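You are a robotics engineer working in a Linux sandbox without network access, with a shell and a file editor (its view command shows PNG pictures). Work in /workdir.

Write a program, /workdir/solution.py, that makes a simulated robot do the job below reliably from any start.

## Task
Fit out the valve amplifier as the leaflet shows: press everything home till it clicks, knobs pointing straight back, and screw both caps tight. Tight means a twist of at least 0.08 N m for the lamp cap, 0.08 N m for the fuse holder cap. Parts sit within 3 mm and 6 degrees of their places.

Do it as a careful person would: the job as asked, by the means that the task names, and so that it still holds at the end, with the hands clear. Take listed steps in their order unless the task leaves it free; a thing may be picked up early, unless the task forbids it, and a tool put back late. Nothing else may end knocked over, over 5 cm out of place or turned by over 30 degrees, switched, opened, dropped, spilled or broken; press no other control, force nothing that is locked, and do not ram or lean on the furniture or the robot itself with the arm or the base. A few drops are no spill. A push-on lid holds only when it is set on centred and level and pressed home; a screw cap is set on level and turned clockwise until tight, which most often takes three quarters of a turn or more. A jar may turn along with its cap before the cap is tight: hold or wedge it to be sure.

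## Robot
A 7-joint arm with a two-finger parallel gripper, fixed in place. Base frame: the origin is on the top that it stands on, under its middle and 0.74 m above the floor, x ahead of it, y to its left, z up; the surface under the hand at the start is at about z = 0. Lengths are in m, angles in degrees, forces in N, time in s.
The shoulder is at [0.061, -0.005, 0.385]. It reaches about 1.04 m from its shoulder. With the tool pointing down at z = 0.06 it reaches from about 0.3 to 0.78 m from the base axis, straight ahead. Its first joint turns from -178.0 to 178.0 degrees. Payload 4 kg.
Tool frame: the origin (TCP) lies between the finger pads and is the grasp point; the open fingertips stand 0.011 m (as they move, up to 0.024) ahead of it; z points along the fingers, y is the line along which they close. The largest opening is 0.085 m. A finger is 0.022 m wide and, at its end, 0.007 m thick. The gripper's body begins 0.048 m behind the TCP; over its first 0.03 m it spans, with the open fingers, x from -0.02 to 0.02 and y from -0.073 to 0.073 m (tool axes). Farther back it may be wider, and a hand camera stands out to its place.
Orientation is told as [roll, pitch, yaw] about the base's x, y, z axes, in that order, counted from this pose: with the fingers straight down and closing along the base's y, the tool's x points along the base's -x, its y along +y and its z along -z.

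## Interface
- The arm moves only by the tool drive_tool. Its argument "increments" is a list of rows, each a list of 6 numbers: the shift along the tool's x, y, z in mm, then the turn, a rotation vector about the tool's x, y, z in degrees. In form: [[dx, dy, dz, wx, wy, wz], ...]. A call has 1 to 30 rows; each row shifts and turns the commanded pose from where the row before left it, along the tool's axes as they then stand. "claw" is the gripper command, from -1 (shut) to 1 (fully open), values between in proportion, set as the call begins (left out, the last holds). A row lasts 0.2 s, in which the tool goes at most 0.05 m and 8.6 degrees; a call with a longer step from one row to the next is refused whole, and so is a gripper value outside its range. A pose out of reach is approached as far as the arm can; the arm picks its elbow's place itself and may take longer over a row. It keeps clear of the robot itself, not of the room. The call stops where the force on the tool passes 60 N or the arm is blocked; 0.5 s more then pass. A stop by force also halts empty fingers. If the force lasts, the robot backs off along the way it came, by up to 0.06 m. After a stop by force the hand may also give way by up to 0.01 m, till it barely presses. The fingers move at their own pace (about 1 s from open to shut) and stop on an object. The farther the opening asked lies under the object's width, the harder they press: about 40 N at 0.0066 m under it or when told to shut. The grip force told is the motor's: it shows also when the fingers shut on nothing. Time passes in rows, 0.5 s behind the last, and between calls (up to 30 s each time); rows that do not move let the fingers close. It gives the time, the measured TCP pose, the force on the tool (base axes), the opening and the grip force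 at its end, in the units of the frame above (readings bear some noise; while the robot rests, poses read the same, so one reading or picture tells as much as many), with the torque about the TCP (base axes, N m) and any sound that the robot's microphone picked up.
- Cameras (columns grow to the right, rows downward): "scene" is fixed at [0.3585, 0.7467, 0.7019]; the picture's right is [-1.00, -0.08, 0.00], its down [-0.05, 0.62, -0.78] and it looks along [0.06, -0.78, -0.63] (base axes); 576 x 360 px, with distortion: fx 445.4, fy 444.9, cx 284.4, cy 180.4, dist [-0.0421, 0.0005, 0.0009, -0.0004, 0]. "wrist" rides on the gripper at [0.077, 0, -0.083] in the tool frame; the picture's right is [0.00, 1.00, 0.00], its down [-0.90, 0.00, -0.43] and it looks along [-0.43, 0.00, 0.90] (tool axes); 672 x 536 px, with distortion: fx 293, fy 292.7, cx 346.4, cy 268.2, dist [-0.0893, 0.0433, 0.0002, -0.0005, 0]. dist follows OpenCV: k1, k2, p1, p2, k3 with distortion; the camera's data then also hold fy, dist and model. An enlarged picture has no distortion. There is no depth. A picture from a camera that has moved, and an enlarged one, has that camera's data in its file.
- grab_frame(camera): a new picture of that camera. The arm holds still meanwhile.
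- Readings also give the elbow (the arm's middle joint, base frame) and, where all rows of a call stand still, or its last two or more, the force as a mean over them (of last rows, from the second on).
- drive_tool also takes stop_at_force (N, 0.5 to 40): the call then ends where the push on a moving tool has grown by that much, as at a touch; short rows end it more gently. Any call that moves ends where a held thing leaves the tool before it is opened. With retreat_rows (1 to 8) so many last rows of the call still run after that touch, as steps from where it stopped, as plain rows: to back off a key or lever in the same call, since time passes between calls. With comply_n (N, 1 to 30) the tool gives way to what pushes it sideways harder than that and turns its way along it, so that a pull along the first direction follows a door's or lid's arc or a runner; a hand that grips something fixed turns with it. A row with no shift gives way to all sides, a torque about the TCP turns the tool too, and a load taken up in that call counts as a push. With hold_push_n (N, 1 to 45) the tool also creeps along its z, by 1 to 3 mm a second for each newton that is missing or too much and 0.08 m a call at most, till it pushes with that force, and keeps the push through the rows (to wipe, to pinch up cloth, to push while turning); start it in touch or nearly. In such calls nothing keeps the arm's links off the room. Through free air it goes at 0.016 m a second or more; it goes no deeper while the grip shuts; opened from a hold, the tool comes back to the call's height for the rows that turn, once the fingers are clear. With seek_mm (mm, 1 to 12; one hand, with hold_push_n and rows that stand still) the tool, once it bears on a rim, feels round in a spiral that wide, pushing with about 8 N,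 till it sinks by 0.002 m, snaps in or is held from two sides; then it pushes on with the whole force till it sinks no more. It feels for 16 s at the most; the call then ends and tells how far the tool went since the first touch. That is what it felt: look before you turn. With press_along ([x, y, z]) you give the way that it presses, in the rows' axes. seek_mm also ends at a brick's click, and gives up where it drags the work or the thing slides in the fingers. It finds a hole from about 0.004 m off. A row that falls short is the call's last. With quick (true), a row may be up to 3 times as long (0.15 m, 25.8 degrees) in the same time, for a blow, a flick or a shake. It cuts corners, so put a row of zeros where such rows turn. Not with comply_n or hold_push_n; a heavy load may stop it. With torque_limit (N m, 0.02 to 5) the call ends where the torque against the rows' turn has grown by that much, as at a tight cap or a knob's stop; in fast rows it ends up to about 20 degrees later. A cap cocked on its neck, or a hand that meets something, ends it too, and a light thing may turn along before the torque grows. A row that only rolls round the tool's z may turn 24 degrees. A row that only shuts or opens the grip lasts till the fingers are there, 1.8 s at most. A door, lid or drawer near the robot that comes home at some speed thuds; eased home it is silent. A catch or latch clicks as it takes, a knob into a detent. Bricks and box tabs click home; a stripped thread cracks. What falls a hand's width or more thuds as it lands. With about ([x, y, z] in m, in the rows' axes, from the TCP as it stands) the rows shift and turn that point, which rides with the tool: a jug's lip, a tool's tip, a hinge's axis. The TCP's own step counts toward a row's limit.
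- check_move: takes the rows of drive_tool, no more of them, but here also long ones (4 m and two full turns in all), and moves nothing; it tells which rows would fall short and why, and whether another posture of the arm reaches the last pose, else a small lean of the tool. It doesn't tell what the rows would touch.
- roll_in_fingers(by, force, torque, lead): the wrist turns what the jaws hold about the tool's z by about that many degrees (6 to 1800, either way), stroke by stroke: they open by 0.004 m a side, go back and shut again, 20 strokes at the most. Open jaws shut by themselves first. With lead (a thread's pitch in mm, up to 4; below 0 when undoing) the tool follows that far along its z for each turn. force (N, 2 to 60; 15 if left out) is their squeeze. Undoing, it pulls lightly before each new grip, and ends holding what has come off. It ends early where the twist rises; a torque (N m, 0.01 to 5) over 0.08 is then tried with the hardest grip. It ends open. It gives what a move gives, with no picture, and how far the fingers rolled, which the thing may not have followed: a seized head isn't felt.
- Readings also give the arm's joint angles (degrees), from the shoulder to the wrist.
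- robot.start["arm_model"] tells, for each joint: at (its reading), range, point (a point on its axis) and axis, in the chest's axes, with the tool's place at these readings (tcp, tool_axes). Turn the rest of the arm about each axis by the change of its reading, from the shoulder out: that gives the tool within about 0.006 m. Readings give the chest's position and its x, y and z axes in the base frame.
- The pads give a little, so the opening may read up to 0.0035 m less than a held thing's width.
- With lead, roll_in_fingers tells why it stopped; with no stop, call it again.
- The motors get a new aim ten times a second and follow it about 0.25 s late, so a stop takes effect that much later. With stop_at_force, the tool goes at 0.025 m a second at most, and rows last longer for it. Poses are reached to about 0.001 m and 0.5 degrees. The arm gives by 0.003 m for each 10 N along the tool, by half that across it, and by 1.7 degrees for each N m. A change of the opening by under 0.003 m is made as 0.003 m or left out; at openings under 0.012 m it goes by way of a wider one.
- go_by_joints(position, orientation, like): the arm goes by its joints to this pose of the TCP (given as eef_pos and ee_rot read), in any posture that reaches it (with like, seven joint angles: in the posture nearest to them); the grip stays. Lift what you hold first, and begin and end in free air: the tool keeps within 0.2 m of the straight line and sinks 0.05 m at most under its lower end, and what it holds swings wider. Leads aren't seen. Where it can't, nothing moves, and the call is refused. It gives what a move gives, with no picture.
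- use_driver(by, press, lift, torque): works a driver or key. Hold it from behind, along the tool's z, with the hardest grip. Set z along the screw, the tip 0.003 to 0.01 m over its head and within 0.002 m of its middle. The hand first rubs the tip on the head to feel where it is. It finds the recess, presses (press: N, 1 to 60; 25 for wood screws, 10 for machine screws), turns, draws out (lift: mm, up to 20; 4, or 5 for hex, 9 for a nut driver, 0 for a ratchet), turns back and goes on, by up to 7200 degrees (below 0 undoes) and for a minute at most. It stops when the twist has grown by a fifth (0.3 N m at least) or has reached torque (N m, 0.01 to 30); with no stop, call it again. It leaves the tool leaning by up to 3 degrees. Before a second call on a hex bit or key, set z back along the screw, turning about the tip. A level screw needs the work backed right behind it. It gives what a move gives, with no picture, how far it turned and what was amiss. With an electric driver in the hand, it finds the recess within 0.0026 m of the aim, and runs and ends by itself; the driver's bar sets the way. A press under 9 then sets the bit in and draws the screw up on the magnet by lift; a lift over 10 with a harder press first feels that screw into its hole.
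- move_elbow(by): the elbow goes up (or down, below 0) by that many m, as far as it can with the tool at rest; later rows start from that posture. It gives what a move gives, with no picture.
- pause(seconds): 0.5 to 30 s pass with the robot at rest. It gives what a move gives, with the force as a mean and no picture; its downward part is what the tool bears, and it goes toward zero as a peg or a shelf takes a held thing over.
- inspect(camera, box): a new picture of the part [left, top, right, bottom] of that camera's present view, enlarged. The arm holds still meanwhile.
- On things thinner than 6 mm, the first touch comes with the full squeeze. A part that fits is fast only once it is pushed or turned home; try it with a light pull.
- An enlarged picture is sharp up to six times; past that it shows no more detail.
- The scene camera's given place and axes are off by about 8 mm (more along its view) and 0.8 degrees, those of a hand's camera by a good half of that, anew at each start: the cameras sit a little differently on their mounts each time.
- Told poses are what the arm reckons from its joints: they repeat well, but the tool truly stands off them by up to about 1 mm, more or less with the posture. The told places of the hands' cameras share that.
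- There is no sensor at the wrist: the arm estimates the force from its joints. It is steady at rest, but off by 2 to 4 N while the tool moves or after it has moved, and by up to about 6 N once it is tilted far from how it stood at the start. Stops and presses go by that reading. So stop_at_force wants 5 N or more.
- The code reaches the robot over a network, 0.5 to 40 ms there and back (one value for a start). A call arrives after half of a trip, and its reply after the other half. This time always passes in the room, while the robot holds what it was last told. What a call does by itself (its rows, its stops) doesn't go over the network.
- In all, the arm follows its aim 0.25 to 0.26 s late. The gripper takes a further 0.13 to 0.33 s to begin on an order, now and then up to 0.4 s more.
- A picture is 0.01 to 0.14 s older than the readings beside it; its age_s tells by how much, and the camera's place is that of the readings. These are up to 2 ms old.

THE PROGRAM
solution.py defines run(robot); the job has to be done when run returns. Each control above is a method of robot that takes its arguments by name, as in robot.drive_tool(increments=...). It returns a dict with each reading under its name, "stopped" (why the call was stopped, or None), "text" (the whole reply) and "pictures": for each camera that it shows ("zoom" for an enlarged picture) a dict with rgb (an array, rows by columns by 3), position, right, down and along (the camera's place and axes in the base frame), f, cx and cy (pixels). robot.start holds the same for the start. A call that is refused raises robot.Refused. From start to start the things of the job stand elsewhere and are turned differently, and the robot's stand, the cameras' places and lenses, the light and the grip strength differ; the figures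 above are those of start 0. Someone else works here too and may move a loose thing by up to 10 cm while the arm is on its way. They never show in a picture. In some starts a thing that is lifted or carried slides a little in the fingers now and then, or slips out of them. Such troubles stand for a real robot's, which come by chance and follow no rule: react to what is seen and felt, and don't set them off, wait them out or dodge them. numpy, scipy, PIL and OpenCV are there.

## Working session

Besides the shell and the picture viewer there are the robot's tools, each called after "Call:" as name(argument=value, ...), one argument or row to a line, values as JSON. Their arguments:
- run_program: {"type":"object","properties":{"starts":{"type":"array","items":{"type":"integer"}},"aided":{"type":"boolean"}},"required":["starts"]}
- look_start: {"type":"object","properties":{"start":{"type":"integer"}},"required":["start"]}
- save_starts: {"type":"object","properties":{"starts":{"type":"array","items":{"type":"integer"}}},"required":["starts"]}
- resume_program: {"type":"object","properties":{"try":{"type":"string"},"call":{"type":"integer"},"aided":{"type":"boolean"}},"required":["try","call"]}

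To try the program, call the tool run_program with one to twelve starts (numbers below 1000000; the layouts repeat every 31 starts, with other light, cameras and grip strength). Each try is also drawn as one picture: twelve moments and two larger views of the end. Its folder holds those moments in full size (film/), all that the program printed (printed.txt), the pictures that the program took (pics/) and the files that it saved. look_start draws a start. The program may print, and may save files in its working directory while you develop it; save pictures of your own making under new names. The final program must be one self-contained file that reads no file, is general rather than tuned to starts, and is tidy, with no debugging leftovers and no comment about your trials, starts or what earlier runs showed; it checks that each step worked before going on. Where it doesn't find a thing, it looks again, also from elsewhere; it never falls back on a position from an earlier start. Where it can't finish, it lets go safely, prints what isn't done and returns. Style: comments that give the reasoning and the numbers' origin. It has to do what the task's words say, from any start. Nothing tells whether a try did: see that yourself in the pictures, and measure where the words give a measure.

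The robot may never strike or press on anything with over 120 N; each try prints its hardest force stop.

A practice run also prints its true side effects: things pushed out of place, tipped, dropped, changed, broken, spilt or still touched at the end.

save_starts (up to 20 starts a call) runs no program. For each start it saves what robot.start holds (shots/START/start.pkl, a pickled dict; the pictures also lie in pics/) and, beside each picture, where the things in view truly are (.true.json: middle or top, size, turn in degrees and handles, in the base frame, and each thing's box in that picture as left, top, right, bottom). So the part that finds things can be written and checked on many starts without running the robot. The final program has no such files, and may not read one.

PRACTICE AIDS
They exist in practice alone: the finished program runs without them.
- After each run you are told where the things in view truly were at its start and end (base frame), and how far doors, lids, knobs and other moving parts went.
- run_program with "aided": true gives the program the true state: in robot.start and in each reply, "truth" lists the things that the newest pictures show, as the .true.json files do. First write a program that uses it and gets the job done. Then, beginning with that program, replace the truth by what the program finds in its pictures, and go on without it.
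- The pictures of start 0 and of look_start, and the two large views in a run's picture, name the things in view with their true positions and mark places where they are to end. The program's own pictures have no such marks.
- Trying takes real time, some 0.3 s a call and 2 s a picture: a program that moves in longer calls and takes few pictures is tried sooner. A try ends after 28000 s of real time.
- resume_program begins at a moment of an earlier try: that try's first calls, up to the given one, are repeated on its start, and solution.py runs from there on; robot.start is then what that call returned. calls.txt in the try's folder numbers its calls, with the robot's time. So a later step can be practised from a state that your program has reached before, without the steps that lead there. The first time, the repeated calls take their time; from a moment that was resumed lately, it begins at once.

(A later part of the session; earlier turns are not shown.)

Call:
run_program(
  starts=[198,199,200,201,202,203,204,205],
)

```text
start 198: the program ran to its end; ended at 1199 s after 792 calls; force stops 0; side effects: none; picture: runs/044_start198/film.png
truly, at the start (base frame, m): amplifier chassis middle [0.274, 0.158, 0.057], turned -91.0 degrees; preamp valve middle [0.189, 0.439, 0.01], turned 158.0 degrees; valve shield middle [0.364, -0.092, 0.022], turned 156.0 degrees; preamp valve middle [0.157, 0.476, 0.01], turned 100.0 degrees; valve shield middle [0.348, -0.165, 0.039], turned -90.0 degrees; preamp valve middle [0.238, 0.412, 0.041], turned -90.0 degrees; valve shield middle [0.511, -0.29, 0.014], turned 157.0 degrees; power valve middle [0.3, 0.532, 0.05], turned -90.0 degrees; power valve middle [0.3, 0.472, 0.05], turned -90.0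 degrees; rectifier valve middle [0.3, 0.412, 0.055], turned -90.0 degrees; amplifier knob middle [0.298, -0.097, 0.017], turned -70.0 degrees; amplifier knob middle [0.298, -0.159, 0.017], turned -125.0 degrees; amplifier knob middle [0.298, -0.221, 0.017], turned -40.0 degrees; amplifier knob middle [0.255, -0.109, 0.017], turned -100.0 degrees; amplifier knob middle [0.255, -0.171, 0.017], turned -60.0 degrees; amplifier knob middle [0.255, -0.233, 0.017], turned -145.0 degrees
truly, at the end (base frame, m): amplifier chassis middle [0.274, 0.158, 0.057], turned -91.0 degrees; preamp valve middle [0.274, 0.199, 0.081], turned -15.0 degrees; valve shield middle [0.274, 0.253, 0.083], turned 14.0 degrees; valve shield middle [0.275, 0.308, 0.083], turned -16.0 degrees; valve shield middle [0.273, 0.198, 0.083], turned -165.0 degrees; power valve middle [0.271, 0.071, 0.094], turned -91.0 degrees; power valve middle [0.272, 0.134, 0.094], turned -121.0 degrees; rectifier valve middle [0.269, 0.008, 0.099], turned -166.0 degrees; amplifier knob middle [0.205, 0.094, 0.064], turned -91.0 degrees; amplifier knob middle [0.209, 0.314, 0.064], turned -91.0 degrees; amplifier knob middle [0.207, 0.182, 0.064], turned -93.0 degrees; amplifier knob middle [0.206, 0.138, 0.064], turned -92.0 degrees; amplifier knob middle [0.208, 0.27, 0.064], turned -92.0 degrees; amplifier knob middle [0.208, 0.226, 0.064], turned -93.0 degrees; lamp cap middle [0.205, 0.044, 0.073], turned -45.0 degrees; fuse holder cap middle [0.204, -0.003, 0.079], turned -46.0 degrees
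shield: the shield has shifted

start 199: the program ran to its end; ended at 1166 s after 744 calls; force stops 0; side effects: none; picture: runs/044_start199/film.png
truly, at the start (base frame, m): amplifier chassis middle [0.28, 0.16, 0.057], turned -90.0 degrees; preamp valve middle [0.228, 0.536, 0.041], turned -88.0 degrees; valve shield middle [0.37, -0.095, 0.022], turned -142.0 degrees; preamp valve middle [0.231, 0.476, 0.041], turned -88.0 degrees; valve shield middle [0.348, -0.165, 0.039], turned -90.0 degrees; preamp valve middle [0.245, 0.369, 0.011], turned 0.0 degrees; valve shield middle [0.361, -0.21, 0.022], turned -24.0 degrees; power valve middle [0.29, 0.539, 0.05], turned -88.0 degrees; power valve middle [0.293, 0.479, 0.05], turned -88.0 degrees; rectifier valve middle [0.296, 0.419, 0.055], turned -88.0 degrees; amplifier knob middle [0.298, -0.097, 0.017], turned -70.0 degrees; amplifier knob middle [0.298, -0.159, 0.017], turned -125.0 degrees; amplifier knob middle [0.298, -0.221, 0.017], turned -40.0 degrees; amplifier knob middle [0.255, -0.109, 0.017], turned -100.0 degrees; amplifier knob middle [0.255, -0.171, 0.017], turned -60.0 degrees; amplifier knob middle [0.255, -0.233, 0.017], turned -145.0 degrees
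truly, at the end (base frame, m): amplifier chassis middle [0.28, 0.16, 0.057], turned -90.0 degrees; valve shield middle [0.278, 0.2, 0.083], turned -45.0 degrees; valve shield middle [0.278, 0.31, 0.083], turned 15.0 degrees; preamp valve middle [0.278, 0.2, 0.081], turned -1.0 degrees; valve shield middle [0.278, 0.255, 0.083], turned 19.0 degrees; power valve middle [0.278, 0.135, 0.094], turned -120.0 degrees; power valve middle [0.278, 0.073, 0.094], turned -90.0 degrees; rectifier valve middle [0.278, 0.01, 0.099], turned -165.0 degrees; amplifier knob middle [0.212, 0.139, 0.064], turned -89.0 degrees; amplifier knob middle [0.212, 0.227, 0.064], turned -89.0 degrees; amplifier knob middle [0.212, 0.095, 0.064], turned -89.0 degrees; amplifier knob middle [0.212, 0.183, 0.064], turned -90.0 degrees; amplifier knob middle [0.212, 0.271, 0.064], turned -88.0 degrees; amplifier knob middle [0.212, 0.315, 0.064], turned -91.0 degrees; lamp cap middle [0.212, 0.045, 0.073], turned 75.0 degrees; fuse holder cap middle [0.212, -0.002, 0.079], turned -45.0 degrees

start 200: the program ran to its end; ended at 1383 s after 886 calls; force stops 0; side effects: none; picture: runs/044_start200/film.png
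truly, at the start (base frame, m): amplifier chassis middle [0.28, 0.16, 0.057], turned -90.0 degrees; preamp valve middle [0.192, 0.52, 0.011], turned -92.0 degrees; valve shield middle [0.378, -0.064, 0.022], turned 108.0 degrees; preamp valve middle [0.207, 0.373, 0.01], turned -105.0 degrees; valve shield middle [0.348, -0.165, 0.039], turned -90.0 degrees; preamp valve middle [0.256, 0.579, 0.01], turned 72.0 degrees; valve shield middle [0.487, -0.267, 0.014], turned -18.0 degrees; power valve middle [0.3, 0.532, 0.05], turned -90.0 degrees; power valve middle [0.3, 0.472, 0.05], turned -90.0 degrees; rectifier valve middle [0.3, 0.412, 0.055], turned -90.0 degrees; amplifier knob middle [0.298, -0.097, 0.017], turned -70.0 degrees; amplifier knob middle [0.298, -0.159, 0.017], turned -125.0 degrees; amplifier knob middle [0.298, -0.221, 0.017], turned -40.0 degrees; amplifier knob middle [0.254, -0.125, 0.017], turned -127.0 degrees; amplifier knob middle [0.255, -0.171, 0.017], turned -60.0 degrees; amplifier knob middle [0.255, -0.233, 0.017], turned -145.0 degrees
truly, at the end (base frame, m): amplifier chassis middle [0.28, 0.16, 0.057], turned -90.0 degrees; valve shield middle [0.278, 0.2, 0.083], turned -11.0 degrees; valve shield middle [0.278, 0.31, 0.083], turned -30.0 degrees; valve shield middle [0.278, 0.255, 0.083], turned 173.0 degrees; power valve middle [0.277, 0.072, 0.094], turned -90.0 degrees; power valve middle [0.278, 0.135, 0.094], turned -120.0 degrees; rectifier valve middle [0.278, 0.01, 0.099], turned -157.0 degrees; amplifier knob middle [0.212, 0.139, 0.064], turned -90.0 degrees; amplifier knob middle [0.212, 0.183, 0.064], turned -89.0 degrees; amplifier knob middle [0.212, 0.227, 0.064], turned -90.0 degrees; amplifier knob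 middle [0.212, 0.095, 0.064], turned -92.0 degrees; amplifier knob middle [0.212, 0.271, 0.064], turned -91.0 degrees; amplifier knob middle [0.212, 0.315, 0.064], turned -90.0 degrees; lamp cap middle [0.212, 0.045, 0.073], turned -39.0 degrees; fuse holder cap middle [0.212, -0.002, 0.079], turned -45.0 degrees; knob board middle [0.28, -0.165, 0.01], turned -90.0 degrees
shield: the part slipped out of the fingers
shield: the shield is not where it should be

start 201: the program ran to its end; ended at 1060 s after 707 calls; force stops 0; side effects: none; picture: runs/044_start201/film.png
truly, at the start (base frame, m): amplifier chassis middle [0.283, 0.224, 0.057], turned -89.0 degrees; preamp valve middle [0.238, 0.594, 0.041], turned -90.0 degrees; valve shield middle [0.367, -0.023, 0.022], turned 44.0 degrees; preamp valve middle [0.238, 0.534, 0.041], turned -90.0 degrees; valve shield middle [0.348, -0.115, 0.039], turned -90.0 degrees; preamp valve middle [0.239, 0.474, 0.041], turned -90.0 degrees; valve shield middle [0.348, -0.18, 0.039], turned -90.0 degrees; power valve middle [0.3, 0.595, 0.05], turned -90.0 degrees; power valve middle [0.3, 0.535, 0.05], turned -90.0 degrees; rectifier valve middle [0.301, 0.475, 0.055], turned -90.0 degrees; amplifier knob middle [0.298, -0.047, 0.017], turned -70.0 degrees; amplifier knob middle [0.298, -0.109, 0.017], turned -125.0 degrees; amplifier knob middle [0.298, -0.171, 0.017], turned -40.0 degrees; amplifier knob middle [0.255, -0.059, 0.017], turned -100.0 degrees; amplifier knob middle [0.255, -0.121, 0.017], turned -60.0 degrees; amplifier knob middle [0.255, -0.183, 0.017], turned -145.0 degrees
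truly, at the end (base frame, m): amplifier chassis middle [0.283, 0.223, 0.057], turned -89.0 degrees; valve shield middle [0.281, 0.263, 0.083], turned -44.0 degrees; preamp valve middle [0.281, 0.263, 0.081], turned 143.0 degrees; valve shield middle [0.279, 0.373, 0.083], turned 1.0 degrees; valve shield middle [0.28, 0.318, 0.083], turned -88.0 degrees; power valve middle [0.282, 0.199, 0.094], turned -74.0 degrees; power valve middle [0.283, 0.136, 0.094], turned -96.0 degrees; rectifier valve middle [0.283, 0.073, 0.099], turned -105.0 degrees; amplifier knob middle [0.216, 0.158, 0.064], turned -89.0 degrees; amplifier knob middle [0.215, 0.246, 0.064], turned -89.0 degrees; amplifier knob middle [0.214, 0.29, 0.064], turned -89.0 degrees; amplifier knob middle [0.216, 0.202, 0.064], turned -89.0 degrees; amplifier knob middle [0.213, 0.378, 0.064], turned -87.0 degrees; amplifier knob middle [0.214, 0.334, 0.064], turned -88.0 degrees; lamp cap middle [0.217, 0.108, 0.073], turned -44.0 degrees; fuse holder cap middle [0.218, 0.061, 0.079], turned -44.0 degrees

start 202: the program ran to its end; ended at 1147 s after 761 calls; force stops 0; side effects: none; picture: runs/044_start202/film.png
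truly, at the start (base frame, m): amplifier chassis middle [0.28, 0.21, 0.057], turned -90.0 degrees; mains fuse middle [0.208, -0.145, 0.024], turned -90.0 degrees; preamp valve middle [0.249, 0.591, 0.041], turned -94.0 degrees; valve shield middle [0.386, -0.024, 0.02], turned 6.0 degrees; preamp valve middle [0.245, 0.531, 0.041], turned -94.0 degrees; valve shield middle [0.348, -0.115, 0.039], turned -90.0 degrees; preamp valve middle [0.204, 0.418, 0.011], turned -4.0 degrees; valve shield middle [0.348, -0.18, 0.039], turned -90.0 degrees; power valve middle [0.311, 0.586, 0.05], turned -94.0 degrees; power valve middle [0.306, 0.526, 0.05], turned -94.0 degrees; rectifier valve middle [0.302, 0.466, 0.055], turned -94.0 degrees; amplifier knob middle [0.298, -0.047, 0.017], turned -70.0 degrees; amplifier knob middle [0.298, -0.109, 0.017], turned -125.0 degrees; amplifier knob middle [0.298, -0.171, 0.017], turned -40.0 degrees; amplifier knob middle [0.255, -0.059, 0.017], turned -100.0 degrees; amplifier knob middle [0.255, -0.121, 0.017], turned -60.0 degrees
truly, at the end (base frame, m): amplifier chassis middle [0.28, 0.21, 0.057], turned -90.0 degrees; valve shield middle [0.278, 0.25, 0.083], turned 168.0 degrees; valve shield middle [0.278, 0.36, 0.083], turned 16.0 degrees; valve shield middle [0.278, 0.305, 0.083], turned -119.0 degrees; power valve middle [0.278, 0.185, 0.094], turned -165.0 degrees; power valve middle [0.278, 0.123, 0.094], turned -120.0 degrees; rectifier valve middle [0.277, 0.06, 0.099], turned -165.0 degrees; amplifier knob middle [0.212, 0.145, 0.064], turned -90.0 degrees; amplifier knob middle [0.212, 0.321, 0.064], turned -91.0 degrees; amplifier knob middle [0.212, 0.233, 0.064], turned -90.0 degrees; amplifier knob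 middle [0.212, 0.189, 0.064], turned -90.0 degrees; amplifier knob middle [0.212, 0.277, 0.064], turned -90.0 degrees; amplifier knob middle [0.212, 0.365, 0.064], turned -91.0 degrees; lamp cap middle [0.212, 0.095, 0.073], turned -45.0 degrees; fuse holder cap middle [0.212, 0.048, 0.079], turned -22.0 degrees; knob board middle [0.28, -0.115, 0.01], turned -90.0 degrees
shield: the shield has shifted

start 203: the program ran to its end; ended at 1292 s after 830 calls; force stops 0; side effects: none; picture: runs/044_start203/film.png
truly, at the start (base frame, m): amplifier chassis middle [0.343, -0.056, 0.057], turned -134.0 degrees; preamp valve middle [0.58, 0.234, 0.041], turned -137.0 degrees; valve shield middle [0.25, -0.33, 0.014], turned -50.0 degrees; preamp valve middle [0.479, 0.204, 0.011], turned 108.0 degrees; valve shield middle [0.185, -0.352, 0.021], turned -101.0 degrees; preamp valve middle [0.531, 0.256, 0.011], turned 69.0 degrees; valve shield middle [0.107, -0.396, 0.022], turned 58.0 degrees; power valve middle [0.622, 0.189, 0.05], turned -137.0 degrees; power valve middle [0.578, 0.148, 0.05], turned -137.0 degrees; rectifier valve middle [0.535, 0.107, 0.055], turned -137.0 degrees; amplifier knob middle [0.178, -0.244, 0.017], turned -115.0 degrees; amplifier knob middle [0.134, -0.288, 0.017], turned -170.0 degrees; amplifier knob middle [0.09, -0.332, 0.017], turned -85.0 degrees; amplifier knob middle [0.139, -0.222, 0.017], turned -145.0 degrees; amplifier knob middle [0.095, -0.266, 0.017], turned -105.0 degrees; amplifier knob middle [0.051, -0.31, 0.017], turned 170.0 degrees
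truly, at the end (base frame, m): amplifier chassis middle [0.343, -0.056, 0.057], turned -134.0 degrees; valve shield middle [0.37, -0.026, 0.083], turned 31.0 degrees; valve shield middle [0.408, 0.014, 0.083], turned 149.0 degrees; valve shield middle [0.446, 0.053, 0.083], turned -32.0 degrees; power valve middle [0.325, -0.073, 0.094], turned -164.0 degrees; power valve middle [0.282, -0.118, 0.094], turned -149.0 degrees; rectifier valve middle [0.238, -0.163, 0.099], turned 136.0 degrees; amplifier knob middle [0.249, -0.056, 0.064], turned -133.0 degrees; amplifier knob middle [0.402, 0.103, 0.064], turned -134.0 degrees; amplifier knob middle [0.371, 0.071, 0.064], turned -134.0 degrees; amplifier knob middle [0.28, -0.024, 0.064], turned -133.0 degrees; amplifier knob middle [0.31, 0.007, 0.064], turned -134.0 degrees; amplifier knob middle [0.341, 0.039, 0.064], turned -135.0 degrees; lamp cap middle [0.215, -0.092, 0.073], turned -89.0 degrees; fuse holder cap middle [0.182, -0.126, 0.079], turned -89.0 degrees; knob board middle [0.117, -0.279, 0.01], turned -135.0 degrees

start 204: the program ran to its end; ended at 1271 s after 821 calls; force stops 1, the hardest at 60 N; side effects: none; picture: runs/044_start204/film.png
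truly, at the start (base frame, m): amplifier chassis middle [0.352, -0.043, 0.057], turned -130.0 degrees; preamp valve middle [0.574, 0.251, 0.041], turned -132.0 degrees; valve shield middle [0.273, -0.246, 0.014], turned 47.0 degrees; preamp valve middle [0.534, 0.207, 0.041], turned -132.0 degrees; valve shield middle [0.165, -0.327, 0.039], turned -135.0 degrees; preamp valve middle [0.494, 0.162, 0.041], turned -132.0 degrees; valve shield middle [0.155, -0.389, 0.02], turned -89.0 degrees; power valve middle [0.62, 0.21, 0.05], turned -132.0 degrees; power valve middle [0.58, 0.165, 0.05], turned -132.0 degrees; rectifier valve middle [0.54, 0.121, 0.055], turned -132.0 degrees; amplifier knob middle [0.178, -0.244, 0.017], turned -115.0 degrees; amplifier knob middle [0.134, -0.288, 0.017], turned -170.0 degrees; amplifier knob middle [0.125, -0.35, 0.017], turned -35.0 degrees; amplifier knob middle [0.139, -0.222, 0.017], turned -145.0 degrees; amplifier knob middle [0.095, -0.266, 0.017], turned -105.0 degrees; amplifier knob middle [0.051, -0.31, 0.017], turned 170.0 degrees
truly, at the end (base frame, m): amplifier chassis middle [0.352, -0.043, 0.057], turned -130.0 degrees; valve shield middle [0.376, -0.011, 0.083], turned -177.0 degrees; valve shield middle [0.447, 0.073, 0.083], turned 169.0 degrees; valve shield middle [0.411, 0.031, 0.083], turned 116.0 degrees; power valve middle [0.294, -0.108, 0.094], turned -145.0 degrees; power valve middle [0.334, -0.061, 0.094], turned -160.0 degrees; rectifier valve middle [0.254, -0.157, 0.099], turned 140.0 degrees; amplifier knob middle [0.286, -0.015, 0.064], turned -130.0 degrees; amplifier knob middle [0.315, 0.018, 0.064], turned -132.0 degrees; amplifier knob middle [0.258, -0.049, 0.064], turned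 -131.0 degrees; amplifier knob middle [0.371, 0.086, 0.064], turned -129.0 degrees; amplifier knob middle [0.399, 0.119, 0.064], turned -131.0 degrees; amplifier knob middle [0.343, 0.052, 0.064], turned -130.0 degrees; lamp cap middle [0.226, -0.087, 0.073], turned -85.0 degrees; fuse holder cap middle [0.196, -0.123, 0.079], turned 57.0 degrees; knob board middle [0.117, -0.269, 0.01], turned -139.0 degrees
bulb: the bulb is not where it should be

start 205: the program ran to its end; ended at 1175 s after 782 calls; force stops 0; side effects: none; picture: runs/044_start205/film.png
truly, at the start (base frame, m): amplifier chassis middle [0.318, -0.02, 0.057], turned -134.0 degrees; preamp valve middle [0.531, 0.276, 0.041], turned -129.0 degrees; valve shield middle [0.175, -0.246, 0.039], turned -135.0 degrees; preamp valve middle [0.493, 0.23, 0.041], turned -129.0 degrees; valve shield middle [0.217, -0.395, 0.014], turned -45.0 degrees; preamp valve middle [0.577, 0.112, 0.01], turned 121.0 degrees; valve shield middle [0.084, -0.338, 0.039], turned -135.0 degrees; power valve middle [0.579, 0.237, 0.05], turned -129.0 degrees; power valve middle [0.541, 0.19, 0.05], turned -129.0 degrees; rectifier valve middle [0.503, 0.144, 0.055], turned -129.0 degrees; amplifier knob middle [0.142, -0.209, 0.017], turned -115.0 degrees; amplifier knob middle [0.098, -0.252, 0.017], turned -170.0 degrees; amplifier knob middle [0.055, -0.296, 0.017], turned -85.0 degrees; amplifier knob middle [0.103, -0.187, 0.017], turned -145.0 degrees; amplifier knob middle [0.059, -0.231, 0.017], turned -105.0 degrees; amplifier knob middle [0.016, -0.274, 0.017], turned 170.0 degrees
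truly, at the end (base frame, m): amplifier chassis middle [0.318, -0.02, 0.057], turned -134.0 degrees; valve shield middle [0.421, 0.089, 0.083], turned -59.0 degrees; valve shield middle [0.345, 0.01, 0.083], turned -165.0 degrees; valve shield middle [0.383, 0.049, 0.083], turned 1.0 degrees; power valve middle [0.3, -0.037, 0.094], turned -164.0 degrees; power valve middle [0.256, -0.082, 0.094], turned -134.0 degrees; rectifier valve middle [0.212, -0.126, 0.099], turned 151.0 degrees; amplifier knob middle [0.224, -0.02, 0.064], turned -132.0 degrees; amplifier knob middle [0.378, 0.138, 0.064], turned -135.0 degrees; amplifier knob middle [0.347, 0.107, 0.064], turned -134.0 degrees; amplifier knob middle [0.286, 0.043, 0.064], turned -136.0 degrees; amplifier knob middle [0.255, 0.012, 0.064], turned -134.0 degrees; amplifier knob middle [0.316, 0.075, 0.064], turned -133.0 degrees; lamp cap middle [0.189, -0.056, 0.073], turned -74.0 degrees; fuse holder cap middle [0.157, -0.089, 0.079], turned -104.0 degrees; knob board middle [0.081, -0.244, 0.01], turned -135.0 degrees
```

```bash
cd /workdir; ls; cmp solution.py dev/clean_044.py && echo same; wc -l solution.py
```

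```text
build.sh
dev
pics
runs
shots
solution.py
src
start0
view
same
2910 solution.py
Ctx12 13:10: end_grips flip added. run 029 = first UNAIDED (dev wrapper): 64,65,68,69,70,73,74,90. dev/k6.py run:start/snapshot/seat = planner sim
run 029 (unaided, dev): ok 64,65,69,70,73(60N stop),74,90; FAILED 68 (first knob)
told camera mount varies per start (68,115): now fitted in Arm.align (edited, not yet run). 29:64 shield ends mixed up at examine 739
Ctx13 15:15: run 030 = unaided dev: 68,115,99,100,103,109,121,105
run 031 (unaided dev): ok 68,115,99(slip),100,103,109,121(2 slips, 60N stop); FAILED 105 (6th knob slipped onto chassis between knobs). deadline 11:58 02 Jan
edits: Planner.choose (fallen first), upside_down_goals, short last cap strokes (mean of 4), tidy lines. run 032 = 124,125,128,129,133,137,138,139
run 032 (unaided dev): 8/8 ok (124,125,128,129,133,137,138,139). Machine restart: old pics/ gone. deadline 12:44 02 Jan
```

```bash
cd /workdir; df -h /workdir | tail -1; free -m | head -2
```

```text
/dev/vda        252G   23G   59G  28% /
               total        used        free      shared  buff/cache   available
Mem:            3984         297        3732          13         157        3687
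```

Call:
run_program(
  starts=[206,207,208,209,210,211,212,213],
)

```text
start 206: the program ran to its end; ended at 1129 s after 740 calls; force stops 0; side effects: none; picture: runs/045_start206/film.png
truly, at the start (base frame, m): amplifier chassis middle [0.28, 0.21, 0.057], turned -90.0 degrees; preamp valve middle [0.234, 0.59, 0.041], turned -96.0 degrees; valve shield middle [0.367, -0.032, 0.022], turned -149.0 degrees; preamp valve middle [0.228, 0.53, 0.041], turned -96.0 degrees; valve shield middle [0.348, -0.115, 0.039], turned -90.0 degrees; preamp valve middle [0.175, 0.484, 0.011], turned -77.0 degrees; valve shield middle [0.348, -0.18, 0.039], turned -90.0 degrees; power valve middle [0.296, 0.583, 0.05], turned -96.0 degrees; power valve middle [0.289, 0.523, 0.05], turned -96.0 degrees; rectifier valve middle [0.283, 0.464, 0.055], turned -96.0 degrees; amplifier knob middle [0.298, -0.047, 0.017], turned -70.0 degrees; amplifier knob middle [0.298, -0.109, 0.017], turned -125.0 degrees; amplifier knob middle [0.298, -0.171, 0.017], turned -40.0 degrees; amplifier knob middle [0.255, -0.059, 0.017], turned -100.0 degrees; amplifier knob middle [0.255, -0.121, 0.017], turned -60.0 degrees; amplifier knob middle [0.255, -0.183, 0.017], turned -145.0 degrees
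truly, at the end (base frame, m): amplifier chassis middle [0.28, 0.21, 0.057], turned -90.0 degrees; valve shield middle [0.278, 0.25, 0.083], turned 0.0 degrees; valve shield middle [0.278, 0.36, 0.083], turned 15.0 degrees; preamp valve middle [0.278, 0.25, 0.081], turned 16.0 degrees; valve shield middle [0.278, 0.305, 0.083], turned -135.0 degrees; power valve middle [0.278, 0.123, 0.094], turned -120.0 degrees; power valve middle [0.278, 0.185, 0.094], turned -150.0 degrees; rectifier valve middle [0.277, 0.06, 0.099], turned 180.0 degrees; amplifier knob middle [0.212, 0.145, 0.064], turned -91.0 degrees; amplifier knob middle [0.212, 0.233, 0.064], turned -89.0 degrees; amplifier knob middle [0.212, 0.277, 0.064], turned -91.0 degrees; amplifier knob middle [0.212, 0.189, 0.064], turned -91.0 degrees; amplifier knob middle [0.212, 0.321, 0.064], turned -90.0 degrees; amplifier knob middle [0.212, 0.365, 0.064], turned -90.0 degrees; lamp cap middle [0.212, 0.095, 0.073], turned -45.0 degrees; fuse holder cap middle [0.212, 0.048, 0.079], turned -45.0 degrees
preamp valve: the preamp valve has shifted

start 207: the program ran to its end; ended at 1427 s after 906 calls; force stops 1, the hardest at 60 N; side effects: none; picture: runs/045_start207/film.png
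truly, at the start (base frame, m): amplifier chassis middle [0.28, 0.21, 0.057], turned -90.0 degrees; preamp valve middle [0.238, 0.582, 0.041], turned -90.0 degrees; valve shield middle [0.345, -0.011, 0.022], turned 127.0 degrees; preamp valve middle [0.238, 0.522, 0.041], turned -90.0 degrees; valve shield middle [0.375, -0.1, 0.022], turned -140.0 degrees; preamp valve middle [0.195, 0.43, 0.01], turned -166.0 degrees; valve shield middle [0.348, -0.18, 0.039], turned -90.0 degrees; power valve middle [0.3, 0.582, 0.05], turned -90.0 degrees; power valve middle [0.3, 0.522, 0.05], turned -90.0 degrees; rectifier valve middle [0.3, 0.462, 0.055], turned -90.0 degrees; amplifier knob middle [0.298, -0.047, 0.017], turned -70.0 degrees; amplifier knob middle [0.298, -0.109, 0.017], turned -125.0 degrees; amplifier knob middle [0.308, -0.162, 0.017], turned -174.0 degrees; amplifier knob middle [0.246, -0.066, 0.017], turned -170.0 degrees; amplifier knob middle [0.255, -0.121, 0.017], turned -60.0 degrees; amplifier knob middle [0.255, -0.183, 0.017], turned -145.0 degrees
truly, at the end (base frame, m): amplifier chassis middle [0.28, 0.21, 0.057], turned -90.0 degrees; valve shield middle [0.278, 0.25, 0.083], turned -43.0 degrees; valve shield middle [0.278, 0.305, 0.083], turned -28.0 degrees; valve shield middle [0.278, 0.36, 0.083], turned 120.0 degrees; power valve middle [0.278, 0.123, 0.094], turned -105.0 degrees; power valve middle [0.278, 0.185, 0.094], turned -150.0 degrees; rectifier valve middle [0.277, 0.06, 0.099], turned -165.0 degrees; amplifier knob middle [0.212, 0.233, 0.064], turned -91.0 degrees; amplifier knob middle [0.212, 0.321, 0.064], turned -91.0 degrees; amplifier knob middle [0.212, 0.189, 0.064], turned -89.0 degrees; amplifier knob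 middle [0.212, 0.145, 0.064], turned -88.0 degrees; amplifier knob middle [0.212, 0.277, 0.064], turned -89.0 degrees; amplifier knob middle [0.212, 0.365, 0.064], turned -91.0 degrees; lamp cap middle [0.212, 0.095, 0.073], turned -45.0 degrees; fuse holder cap middle [0.212, 0.048, 0.079], turned -45.0 degrees; knob board middle [0.28, -0.115, 0.01], turned -90.0 degrees
bulb: the fingers met something
preamp valve: the preamp valve is not where it should be
shield: the shield has shifted

start 208: the program ran to its end; ended at 1339 s after 874 calls; force stops 0; side effects: none; picture: runs/045_start208/film.png
truly, at the start (base frame, m): amplifier chassis middle [0.283, 0.174, 0.057], turned -91.0 degrees; preamp valve middle [0.191, 0.543, 0.011], turned 105.0 degrees; valve shield middle [0.361, -0.109, 0.022], turned 171.0 degrees; preamp valve middle [0.238, 0.472, 0.041], turned -90.0 degrees; valve shield middle [0.348, -0.165, 0.039], turned -90.0 degrees; preamp valve middle [0.238, 0.412, 0.041], turned -90.0 degrees; valve shield middle [0.517, -0.195, 0.014], turned -172.0 degrees; power valve middle [0.3, 0.532, 0.05], turned -90.0 degrees; power valve middle [0.3, 0.472, 0.05], turned -90.0 degrees; rectifier valve middle [0.3, 0.412, 0.055], turned -90.0 degrees; amplifier knob middle [0.298, -0.097, 0.017], turned -70.0 degrees; amplifier knob middle [0.298, -0.159, 0.017], turned -125.0 degrees; amplifier knob middle [0.298, -0.221, 0.017], turned -40.0 degrees; amplifier knob middle [0.255, -0.109, 0.017], turned -100.0 degrees; amplifier knob middle [0.255, -0.171, 0.017], turned -60.0 degrees; amplifier knob middle [0.255, -0.233, 0.017], turned -145.0 degrees
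truly, at the end (base frame, m): amplifier chassis middle [0.283, 0.174, 0.057], turned -91.0 degrees; valve shield middle [0.282, 0.269, 0.083], turned 150.0 degrees; valve shield middle [0.282, 0.324, 0.083], turned 74.0 degrees; valve shield middle [0.281, 0.214, 0.083], turned -139.0 degrees; power valve middle [0.28, 0.087, 0.094], turned -106.0 degrees; power valve middle [0.28, 0.149, 0.094], turned -121.0 degrees; rectifier valve middle [0.279, 0.024, 0.099], turned -166.0 degrees; amplifier knob middle [0.214, 0.11, 0.064], turned -90.0 degrees; amplifier knob middle [0.215, 0.242, 0.064], turned -90.0 degrees; amplifier knob middle [0.215, 0.154, 0.064], turned -92.0 degrees; amplifier knob middle [0.215, 0.198, 0.064], turned -91.0 degrees; amplifier knob middle [0.216, 0.33, 0.064], turned -91.0 degrees; amplifier knob middle [0.216, 0.286, 0.064], turned -91.0 degrees; lamp cap middle [0.214, 0.06, 0.073], turned -45.0 degrees; fuse holder cap middle [0.213, 0.013, 0.079], turned -45.0 degrees; knob board middle [0.28, -0.165, 0.01], turned -90.0 degrees
bulb: the fingers did not get hold of the bulb

start 209: the program ran to its end; ended at 1203 s after 786 calls; force stops 0; side effects: none; picture: runs/045_start209/film.png
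truly, at the start (base frame, m): amplifier chassis middle [0.291, 0.119, 0.057], turned -90.0 degrees; mains fuse middle [0.208, -0.245, 0.024], turned -90.0 degrees; preamp valve middle [0.238, 0.492, 0.041], turned -91.0 degrees; valve shield middle [0.348, -0.15, 0.039], turned -90.0 degrees; preamp valve middle [0.188, 0.394, 0.011], turned 112.0 degrees; valve shield middle [0.348, -0.215, 0.039], turned -90.0 degrees; preamp valve middle [0.237, 0.372, 0.041], turned -91.0 degrees; valve shield middle [0.348, -0.28, 0.039], turned -90.0 degrees; power valve middle [0.3, 0.491, 0.05], turned -91.0 degrees; power valve middle [0.3, 0.431, 0.05], turned -91.0 degrees; rectifier valve middle [0.299, 0.371, 0.055], turned -91.0 degrees; amplifier knob middle [0.298, -0.147, 0.017], turned -70.0 degrees; amplifier knob middle [0.298, -0.209, 0.017], turned -125.0 degrees; amplifier knob middle [0.298, -0.271, 0.017], turned -40.0 degrees; amplifier knob middle [0.255, -0.159, 0.017], turned -100.0 degrees; amplifier knob middle [0.255, -0.221, 0.017], turned -60.0 degrees
truly, at the end (base frame, m): amplifier chassis middle [0.291, 0.119, 0.057], turned -90.0 degrees; valve shield middle [0.288, 0.159, 0.083], turned -15.0 degrees; valve shield middle [0.288, 0.214, 0.083], turned -29.0 degrees; valve shield middle [0.288, 0.269, 0.083], turned -90.0 degrees; power valve middle [0.289, 0.032, 0.094], turned -180.0 degrees; power valve middle [0.289, 0.094, 0.094], turned -135.0 degrees; rectifier valve middle [0.29, -0.031, 0.099], turned -164.0 degrees; amplifier knob middle [0.223, 0.098, 0.064], turned -89.0 degrees; amplifier knob middle [0.223, 0.142, 0.064], turned -88.0 degrees; amplifier knob middle [0.223, 0.054, 0.064], turned -88.0 degrees; amplifier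 knob middle [0.222, 0.186, 0.064], turned -89.0 degrees; amplifier knob middle [0.222, 0.23, 0.064], turned -89.0 degrees; amplifier knob middle [0.222, 0.274, 0.064], turned -90.0 degrees; lamp cap middle [0.224, 0.004, 0.073], turned -45.0 degrees; fuse holder cap middle [0.224, -0.043, 0.079], turned -45.0 degrees; knob board middle [0.28, -0.215, 0.01], turned -90.0 degrees

start 210: the program ran to its end; ended at 1303 s after 826 calls; force stops 0; side effects: none; picture: runs/045_start210/film.png
truly, at the start (base frame, m): amplifier chassis middle [0.289, 0.226, 0.057], turned -89.0 degrees; preamp valve middle [0.242, 0.587, 0.041], turned -93.0 degrees; valve shield middle [0.348, -0.05, 0.039], turned -90.0 degrees; preamp valve middle [0.239, 0.527, 0.041], turned -93.0 degrees; valve shield middle [0.357, -0.094, 0.022], turned 156.0 degrees; preamp valve middle [0.188, 0.489, 0.011], turned 61.0 degrees; valve shield middle [0.493, -0.102, 0.014], turned 23.0 degrees; power valve middle [0.304, 0.584, 0.05], turned -93.0 degrees; power valve middle [0.301, 0.524, 0.05], turned -93.0 degrees; rectifier valve middle [0.298, 0.464, 0.055], turned -93.0 degrees; amplifier knob middle [0.298, -0.047, 0.017], turned -70.0 degrees; amplifier knob middle [0.298, -0.109, 0.017], turned -125.0 degrees; amplifier knob middle [0.298, -0.171, 0.017], turned -40.0 degrees; amplifier knob middle [0.248, -0.076, 0.017], turned -47.0 degrees; amplifier knob middle [0.255, -0.121, 0.017], turned -60.0 degrees; amplifier knob middle [0.255, -0.183, 0.017], turned -145.0 degrees
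truly, at the end (base frame, m): amplifier chassis middle [0.289, 0.226, 0.057], turned -89.0 degrees; valve shield middle [0.284, 0.376, 0.083], turned 31.0 degrees; valve shield middle [0.286, 0.266, 0.083], turned 151.0 degrees; valve shield middle [0.285, 0.321, 0.083], turned -148.0 degrees; power valve middle [0.288, 0.139, 0.094], turned -119.0 degrees; power valve middle [0.287, 0.2, 0.094], turned -89.0 degrees; rectifier valve middle [0.289, 0.076, 0.099], turned -104.0 degrees; amplifier knob middle [0.219, 0.335, 0.064], turned -90.0 degrees; amplifier knob middle [0.22, 0.291, 0.064], turned -89.0 degrees; amplifier knob middle [0.22, 0.247, 0.064], turned -89.0 degrees; amplifier knob middle [0.222, 0.159, 0.064], turned -89.0 degrees; amplifier knob middle [0.218, 0.379, 0.064], turned -90.0 degrees; amplifier knob middle [0.221, 0.203, 0.064], turned -88.0 degrees; lamp cap middle [0.223, 0.11, 0.073], turned -29.0 degrees; fuse holder cap middle [0.224, 0.063, 0.079], turned -44.0 degrees; knob board middle [0.28, -0.115, 0.01], turned -90.0 degrees

start 211: the program ran to its end; ended at 1225 s after 771 calls; force stops 0; side effects: none; picture: runs/045_start211/film.png
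truly, at the start (base frame, m): amplifier chassis middle [0.425, 0.027, 0.057], turned -138.0 degrees; preamp valve middle [0.659, 0.313, 0.041], turned -133.0 degrees; valve shield middle [0.299, -0.166, 0.021], turned 135.0 degrees; preamp valve middle [0.619, 0.268, 0.041], turned -133.0 degrees; valve shield middle [0.221, -0.278, 0.022], turned 47.0 degrees; preamp valve middle [0.587, 0.321, 0.011], turned 55.0 degrees; valve shield middle [0.179, -0.327, 0.022], turned -155.0 degrees; power valve middle [0.705, 0.271, 0.05], turned -133.0 degrees; power valve middle [0.665, 0.227, 0.05], turned -133.0 degrees; rectifier valve middle [0.624, 0.182, 0.055], turned -133.0 degrees; amplifier knob middle [0.248, -0.173, 0.017], turned -115.0 degrees; amplifier knob middle [0.204, -0.217, 0.017], turned -170.0 degrees; amplifier knob middle [0.161, -0.261, 0.017], turned -85.0 degrees; amplifier knob middle [0.209, -0.151, 0.017], turned -145.0 degrees; amplifier knob middle [0.166, -0.195, 0.017], turned -105.0 degrees; amplifier knob middle [0.122, -0.239, 0.017], turned 170.0 degrees
truly, at the end (base frame, m): amplifier chassis middle [0.425, 0.027, 0.057], turned -138.0 degrees; valve shield middle [0.454, 0.055, 0.083], turned 152.0 degrees; valve shield middle [0.494, 0.092, 0.083], turned -47.0 degrees; valve shield middle [0.535, 0.129, 0.083], turned -76.0 degrees; power valve middle [0.36, -0.031, 0.094], turned -153.0 degrees; power valve middle [0.406, 0.011, 0.094], turned -17.0 degrees; rectifier valve middle [0.313, -0.073, 0.099], turned -153.0 degrees; amplifier knob middle [0.331, 0.033, 0.064], turned -138.0 degrees; amplifier knob middle [0.462, 0.152, 0.064], turned -137.0 degrees; amplifier knob middle [0.397, 0.092, 0.064], turned -138.0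 degrees; amplifier knob middle [0.364, 0.063, 0.064], turned -137.0 degrees; amplifier knob middle [0.494, 0.181, 0.064], turned -138.0 degrees; amplifier knob middle [0.429, 0.122, 0.064], turned -139.0 degrees; lamp cap middle [0.294, -0.001, 0.073], turned -93.0 degrees; fuse holder cap middle [0.26, -0.032, 0.079], turned -93.0 degrees; knob board middle [0.187, -0.209, 0.01], turned -135.0 degrees
bulb: the bulb cannot be put there as it is held

start 212: the program ran to its end; ended at 1521 s after 952 calls; force stops 1, the hardest at 60 N; side effects: none; picture: runs/045_start212/film.png
truly, at the start (base frame, m): amplifier chassis middle [0.28, 0.21, 0.057], turned -90.0 degrees; preamp valve middle [0.168, 0.618, 0.01], turned 172.0 degrees; valve shield middle [0.348, -0.05, 0.039], turned -90.0 degrees; preamp valve middle [0.238, 0.522, 0.041], turned -90.0 degrees; valve shield middle [0.368, -0.107, 0.022], turned 86.0 degrees; preamp valve middle [0.196, 0.429, 0.01], turned -160.0 degrees; valve shield middle [0.341, -0.174, 0.022], turned -125.0 degrees; power valve middle [0.306, 0.632, 0.016], turned 31.0 degrees; power valve middle [0.3, 0.522, 0.05], turned -90.0 degrees; rectifier valve middle [0.35, 0.45, 0.015], turned -169.0 degrees; amplifier knob middle [0.298, -0.047, 0.017], turned -70.0 degrees; amplifier knob middle [0.298, -0.109, 0.017], turned -125.0 degrees; amplifier knob middle [0.298, -0.171, 0.017], turned -40.0 degrees; amplifier knob middle [0.255, -0.059, 0.017], turned -100.0 degrees; amplifier knob middle [0.255, -0.121, 0.017], turned -60.0 degrees; amplifier knob middle [0.255, -0.183, 0.017], turned -145.0 degrees
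truly, at the end (base frame, m): amplifier chassis middle [0.28, 0.21, 0.057], turned -90.0 degrees; valve shield middle [0.278, 0.36, 0.083], turned 90.0 degrees; valve shield middle [0.278, 0.25, 0.083], turned -16.0 degrees; valve shield middle [0.278, 0.305, 0.083], turned -164.0 degrees; power valve middle [0.277, 0.123, 0.094], turned -8.0 degrees; power valve middle [0.278, 0.185, 0.094], turned -60.0 degrees; rectifier valve middle [0.278, 0.06, 0.099], turned 14.0 degrees; amplifier knob middle [0.212, 0.189, 0.064], turned -91.0 degrees; amplifier knob middle [0.212, 0.233, 0.064], turned -91.0 degrees; amplifier knob middle [0.212, 0.145, 0.064], turned -90.0 degrees; amplifier knob middle [0.212, 0.277, 0.064], turned -90.0 degrees; amplifier knob middle [0.212, 0.321, 0.064], turned -89.0 degrees; amplifier knob middle [0.212, 0.365, 0.064], turned -90.0 degrees; lamp cap middle [0.212, 0.095, 0.073], turned -39.0 degrees; fuse holder cap middle [0.212, 0.048, 0.079], turned -45.0 degrees; amplifier leaflet middle [0.523, 0.14, 0.133], turned -96.0 degrees
preamp valve: the preamp valve is not where it should be

start 213: the program ran to its end; ended at 1288 s after 825 calls; force stops 0; side effects: none; picture: runs/045_start213/film.png
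truly, at the start (base frame, m): amplifier chassis middle [0.417, 0.021, 0.057], turned -135.0 degrees; preamp valve middle [0.648, 0.37, 0.01], turned 99.0 degrees; valve shield middle [0.335, -0.265, 0.014], turned -121.0 degrees; preamp valve middle [0.696, 0.336, 0.01], turned 27.0 degrees; valve shield middle [0.247, -0.295, 0.02], turned -104.0 degrees; preamp valve middle [0.566, 0.229, 0.041], turned -135.0 degrees; valve shield middle [0.25, -0.383, 0.014], turned 139.0 degrees; power valve middle [0.694, 0.27, 0.05], turned -135.0 degrees; power valve middle [0.652, 0.228, 0.05], turned -135.0 degrees; rectifier valve middle [0.609, 0.185, 0.055], turned -135.0 degrees; amplifier knob middle [0.204, -0.217, 0.017], turned -170.0 degrees; amplifier knob middle [0.161, -0.261, 0.017], turned -85.0 degrees; amplifier knob middle [0.209, -0.151, 0.017], turned -145.0 degrees; amplifier knob middle [0.166, -0.195, 0.017], turned -105.0 degrees; amplifier knob middle [0.122, -0.239, 0.017], turned 170.0 degrees; pilot bulb middle [0.142, -0.293, 0.013], turned 129.0 degrees
truly, at the end (base frame, m): amplifier chassis middle [0.417, 0.021, 0.057], turned -135.0 degrees; valve shield middle [0.483, 0.09, 0.083], turned -61.0 degrees; valve shield middle [0.444, 0.051, 0.083], turned 130.0 degrees; valve shield middle [0.522, 0.129, 0.083], turned -166.0 degrees; power valve middle [0.354, -0.039, 0.094], turned -142.0 degrees; power valve middle [0.398, 0.005, 0.094], turned -45.0 degrees; rectifier valve middle [0.31, -0.083, 0.099], turned -150.0 degrees; amplifier knob middle [0.323, 0.023, 0.064], turned -135.0 degrees; amplifier knob middle [0.385, 0.086, 0.064], turned -137.0 degrees; amplifier knob middle [0.479, 0.179, 0.064], turned -137.0 degrees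; amplifier knob middle [0.354, 0.054, 0.064], turned -136.0 degrees; amplifier knob middle [0.416, 0.117, 0.064], turned -133.0 degrees; amplifier knob middle [0.448, 0.148, 0.064], turned -136.0 degrees; lamp cap middle [0.288, -0.012, 0.073], turned -90.0 degrees; fuse holder cap middle [0.255, -0.045, 0.079], turned -125.0 degrees; knob board middle [0.187, -0.208, 0.01], turned -135.0 degrees
```

```bash
cd /workdir; cmp solution.py dev/clean_044.py && echo same; for s in 206 207 208 209 210 211 212 213; do echo "== $s"; ls runs/045_start$s | tr '\n' ' '; echo; cat runs/045_start$s/printed.txt | cut -c1-200; done
```

```text
same
== 206
calls.txt film film.png pics printed.txt solution.py 
preamp valve: the preamp valve has shifted
== 207
calls.txt film film.png pics printed.txt solution.py 
bulb: the fingers met something
preamp valve: the preamp valve is not where it should be
shield: the shield has shifted
== 208
calls.txt film film.png pics printed.txt solution.py 
bulb: the fingers did not get hold of the bulb
== 209
calls.txt film film.png pics printed.txt solution.py 
== 210
calls.txt film film.png pics printed.txt solution.py 
== 211
calls.txt film film.png pics printed.txt solution.py 
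bulb: the bulb cannot be put there as it is held
== 212
calls.txt film film.png pics printed.txt solution.py 
preamp valve: the preamp valve is not where it should be
== 213
calls.txt film film.png pics printed.txt solution.py 
```

View /workdir/runs/045_start212/film.png

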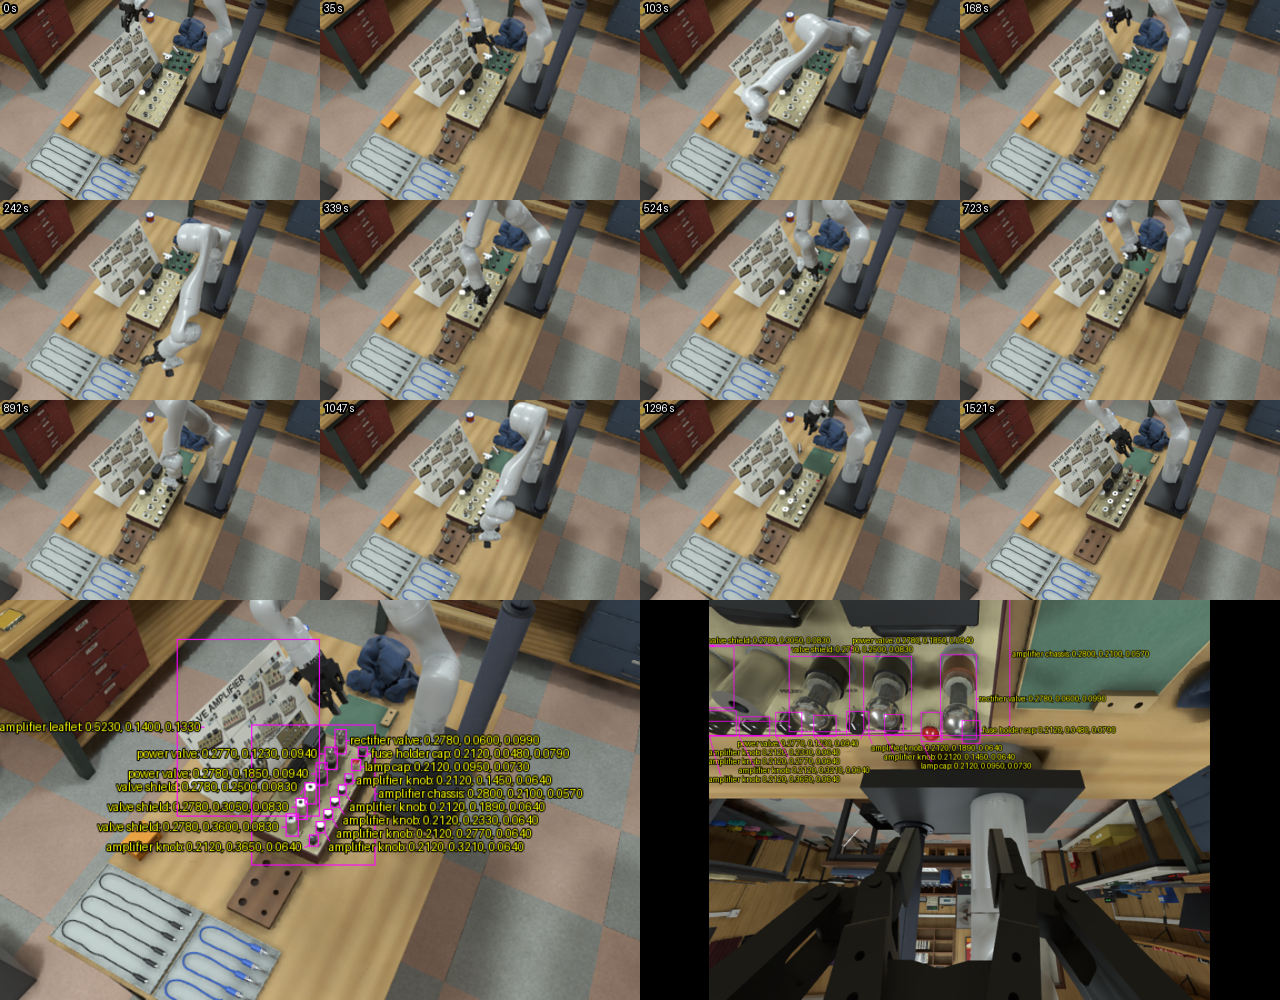

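```bash
cd /workdir; head -5 runs/045_start212/calls.txt | cut -c1-300; echo; for s in 207 212; do echo "== $s"; grep -n -i -E "force|stop" runs/045_start$s/calls.txt | cut -c1-220 | head -12; done; ls runs/045_start212/pics | wc -l; ls runs/045_start212/pics | tail -4; ls runs/045_start212/film
```

```text
1 4.2 s drive_tool
2 6.3 s go_by_joints
3 7.3 s pause
4 7.3 s grab_frame
5 12.9 s drive_tool

== 207
== 212
330
988_zoom.json
988_zoom.png
992_zoom.json
992_zoom.png
00_0s.png
01_35s.png
02_103s.png
03_168s.png
04_242s.png
05_339s.png
06_524s.png
07_723s.png
08_891s.png
09_1047s.png
10_1296s.png
11_1521s.png
```

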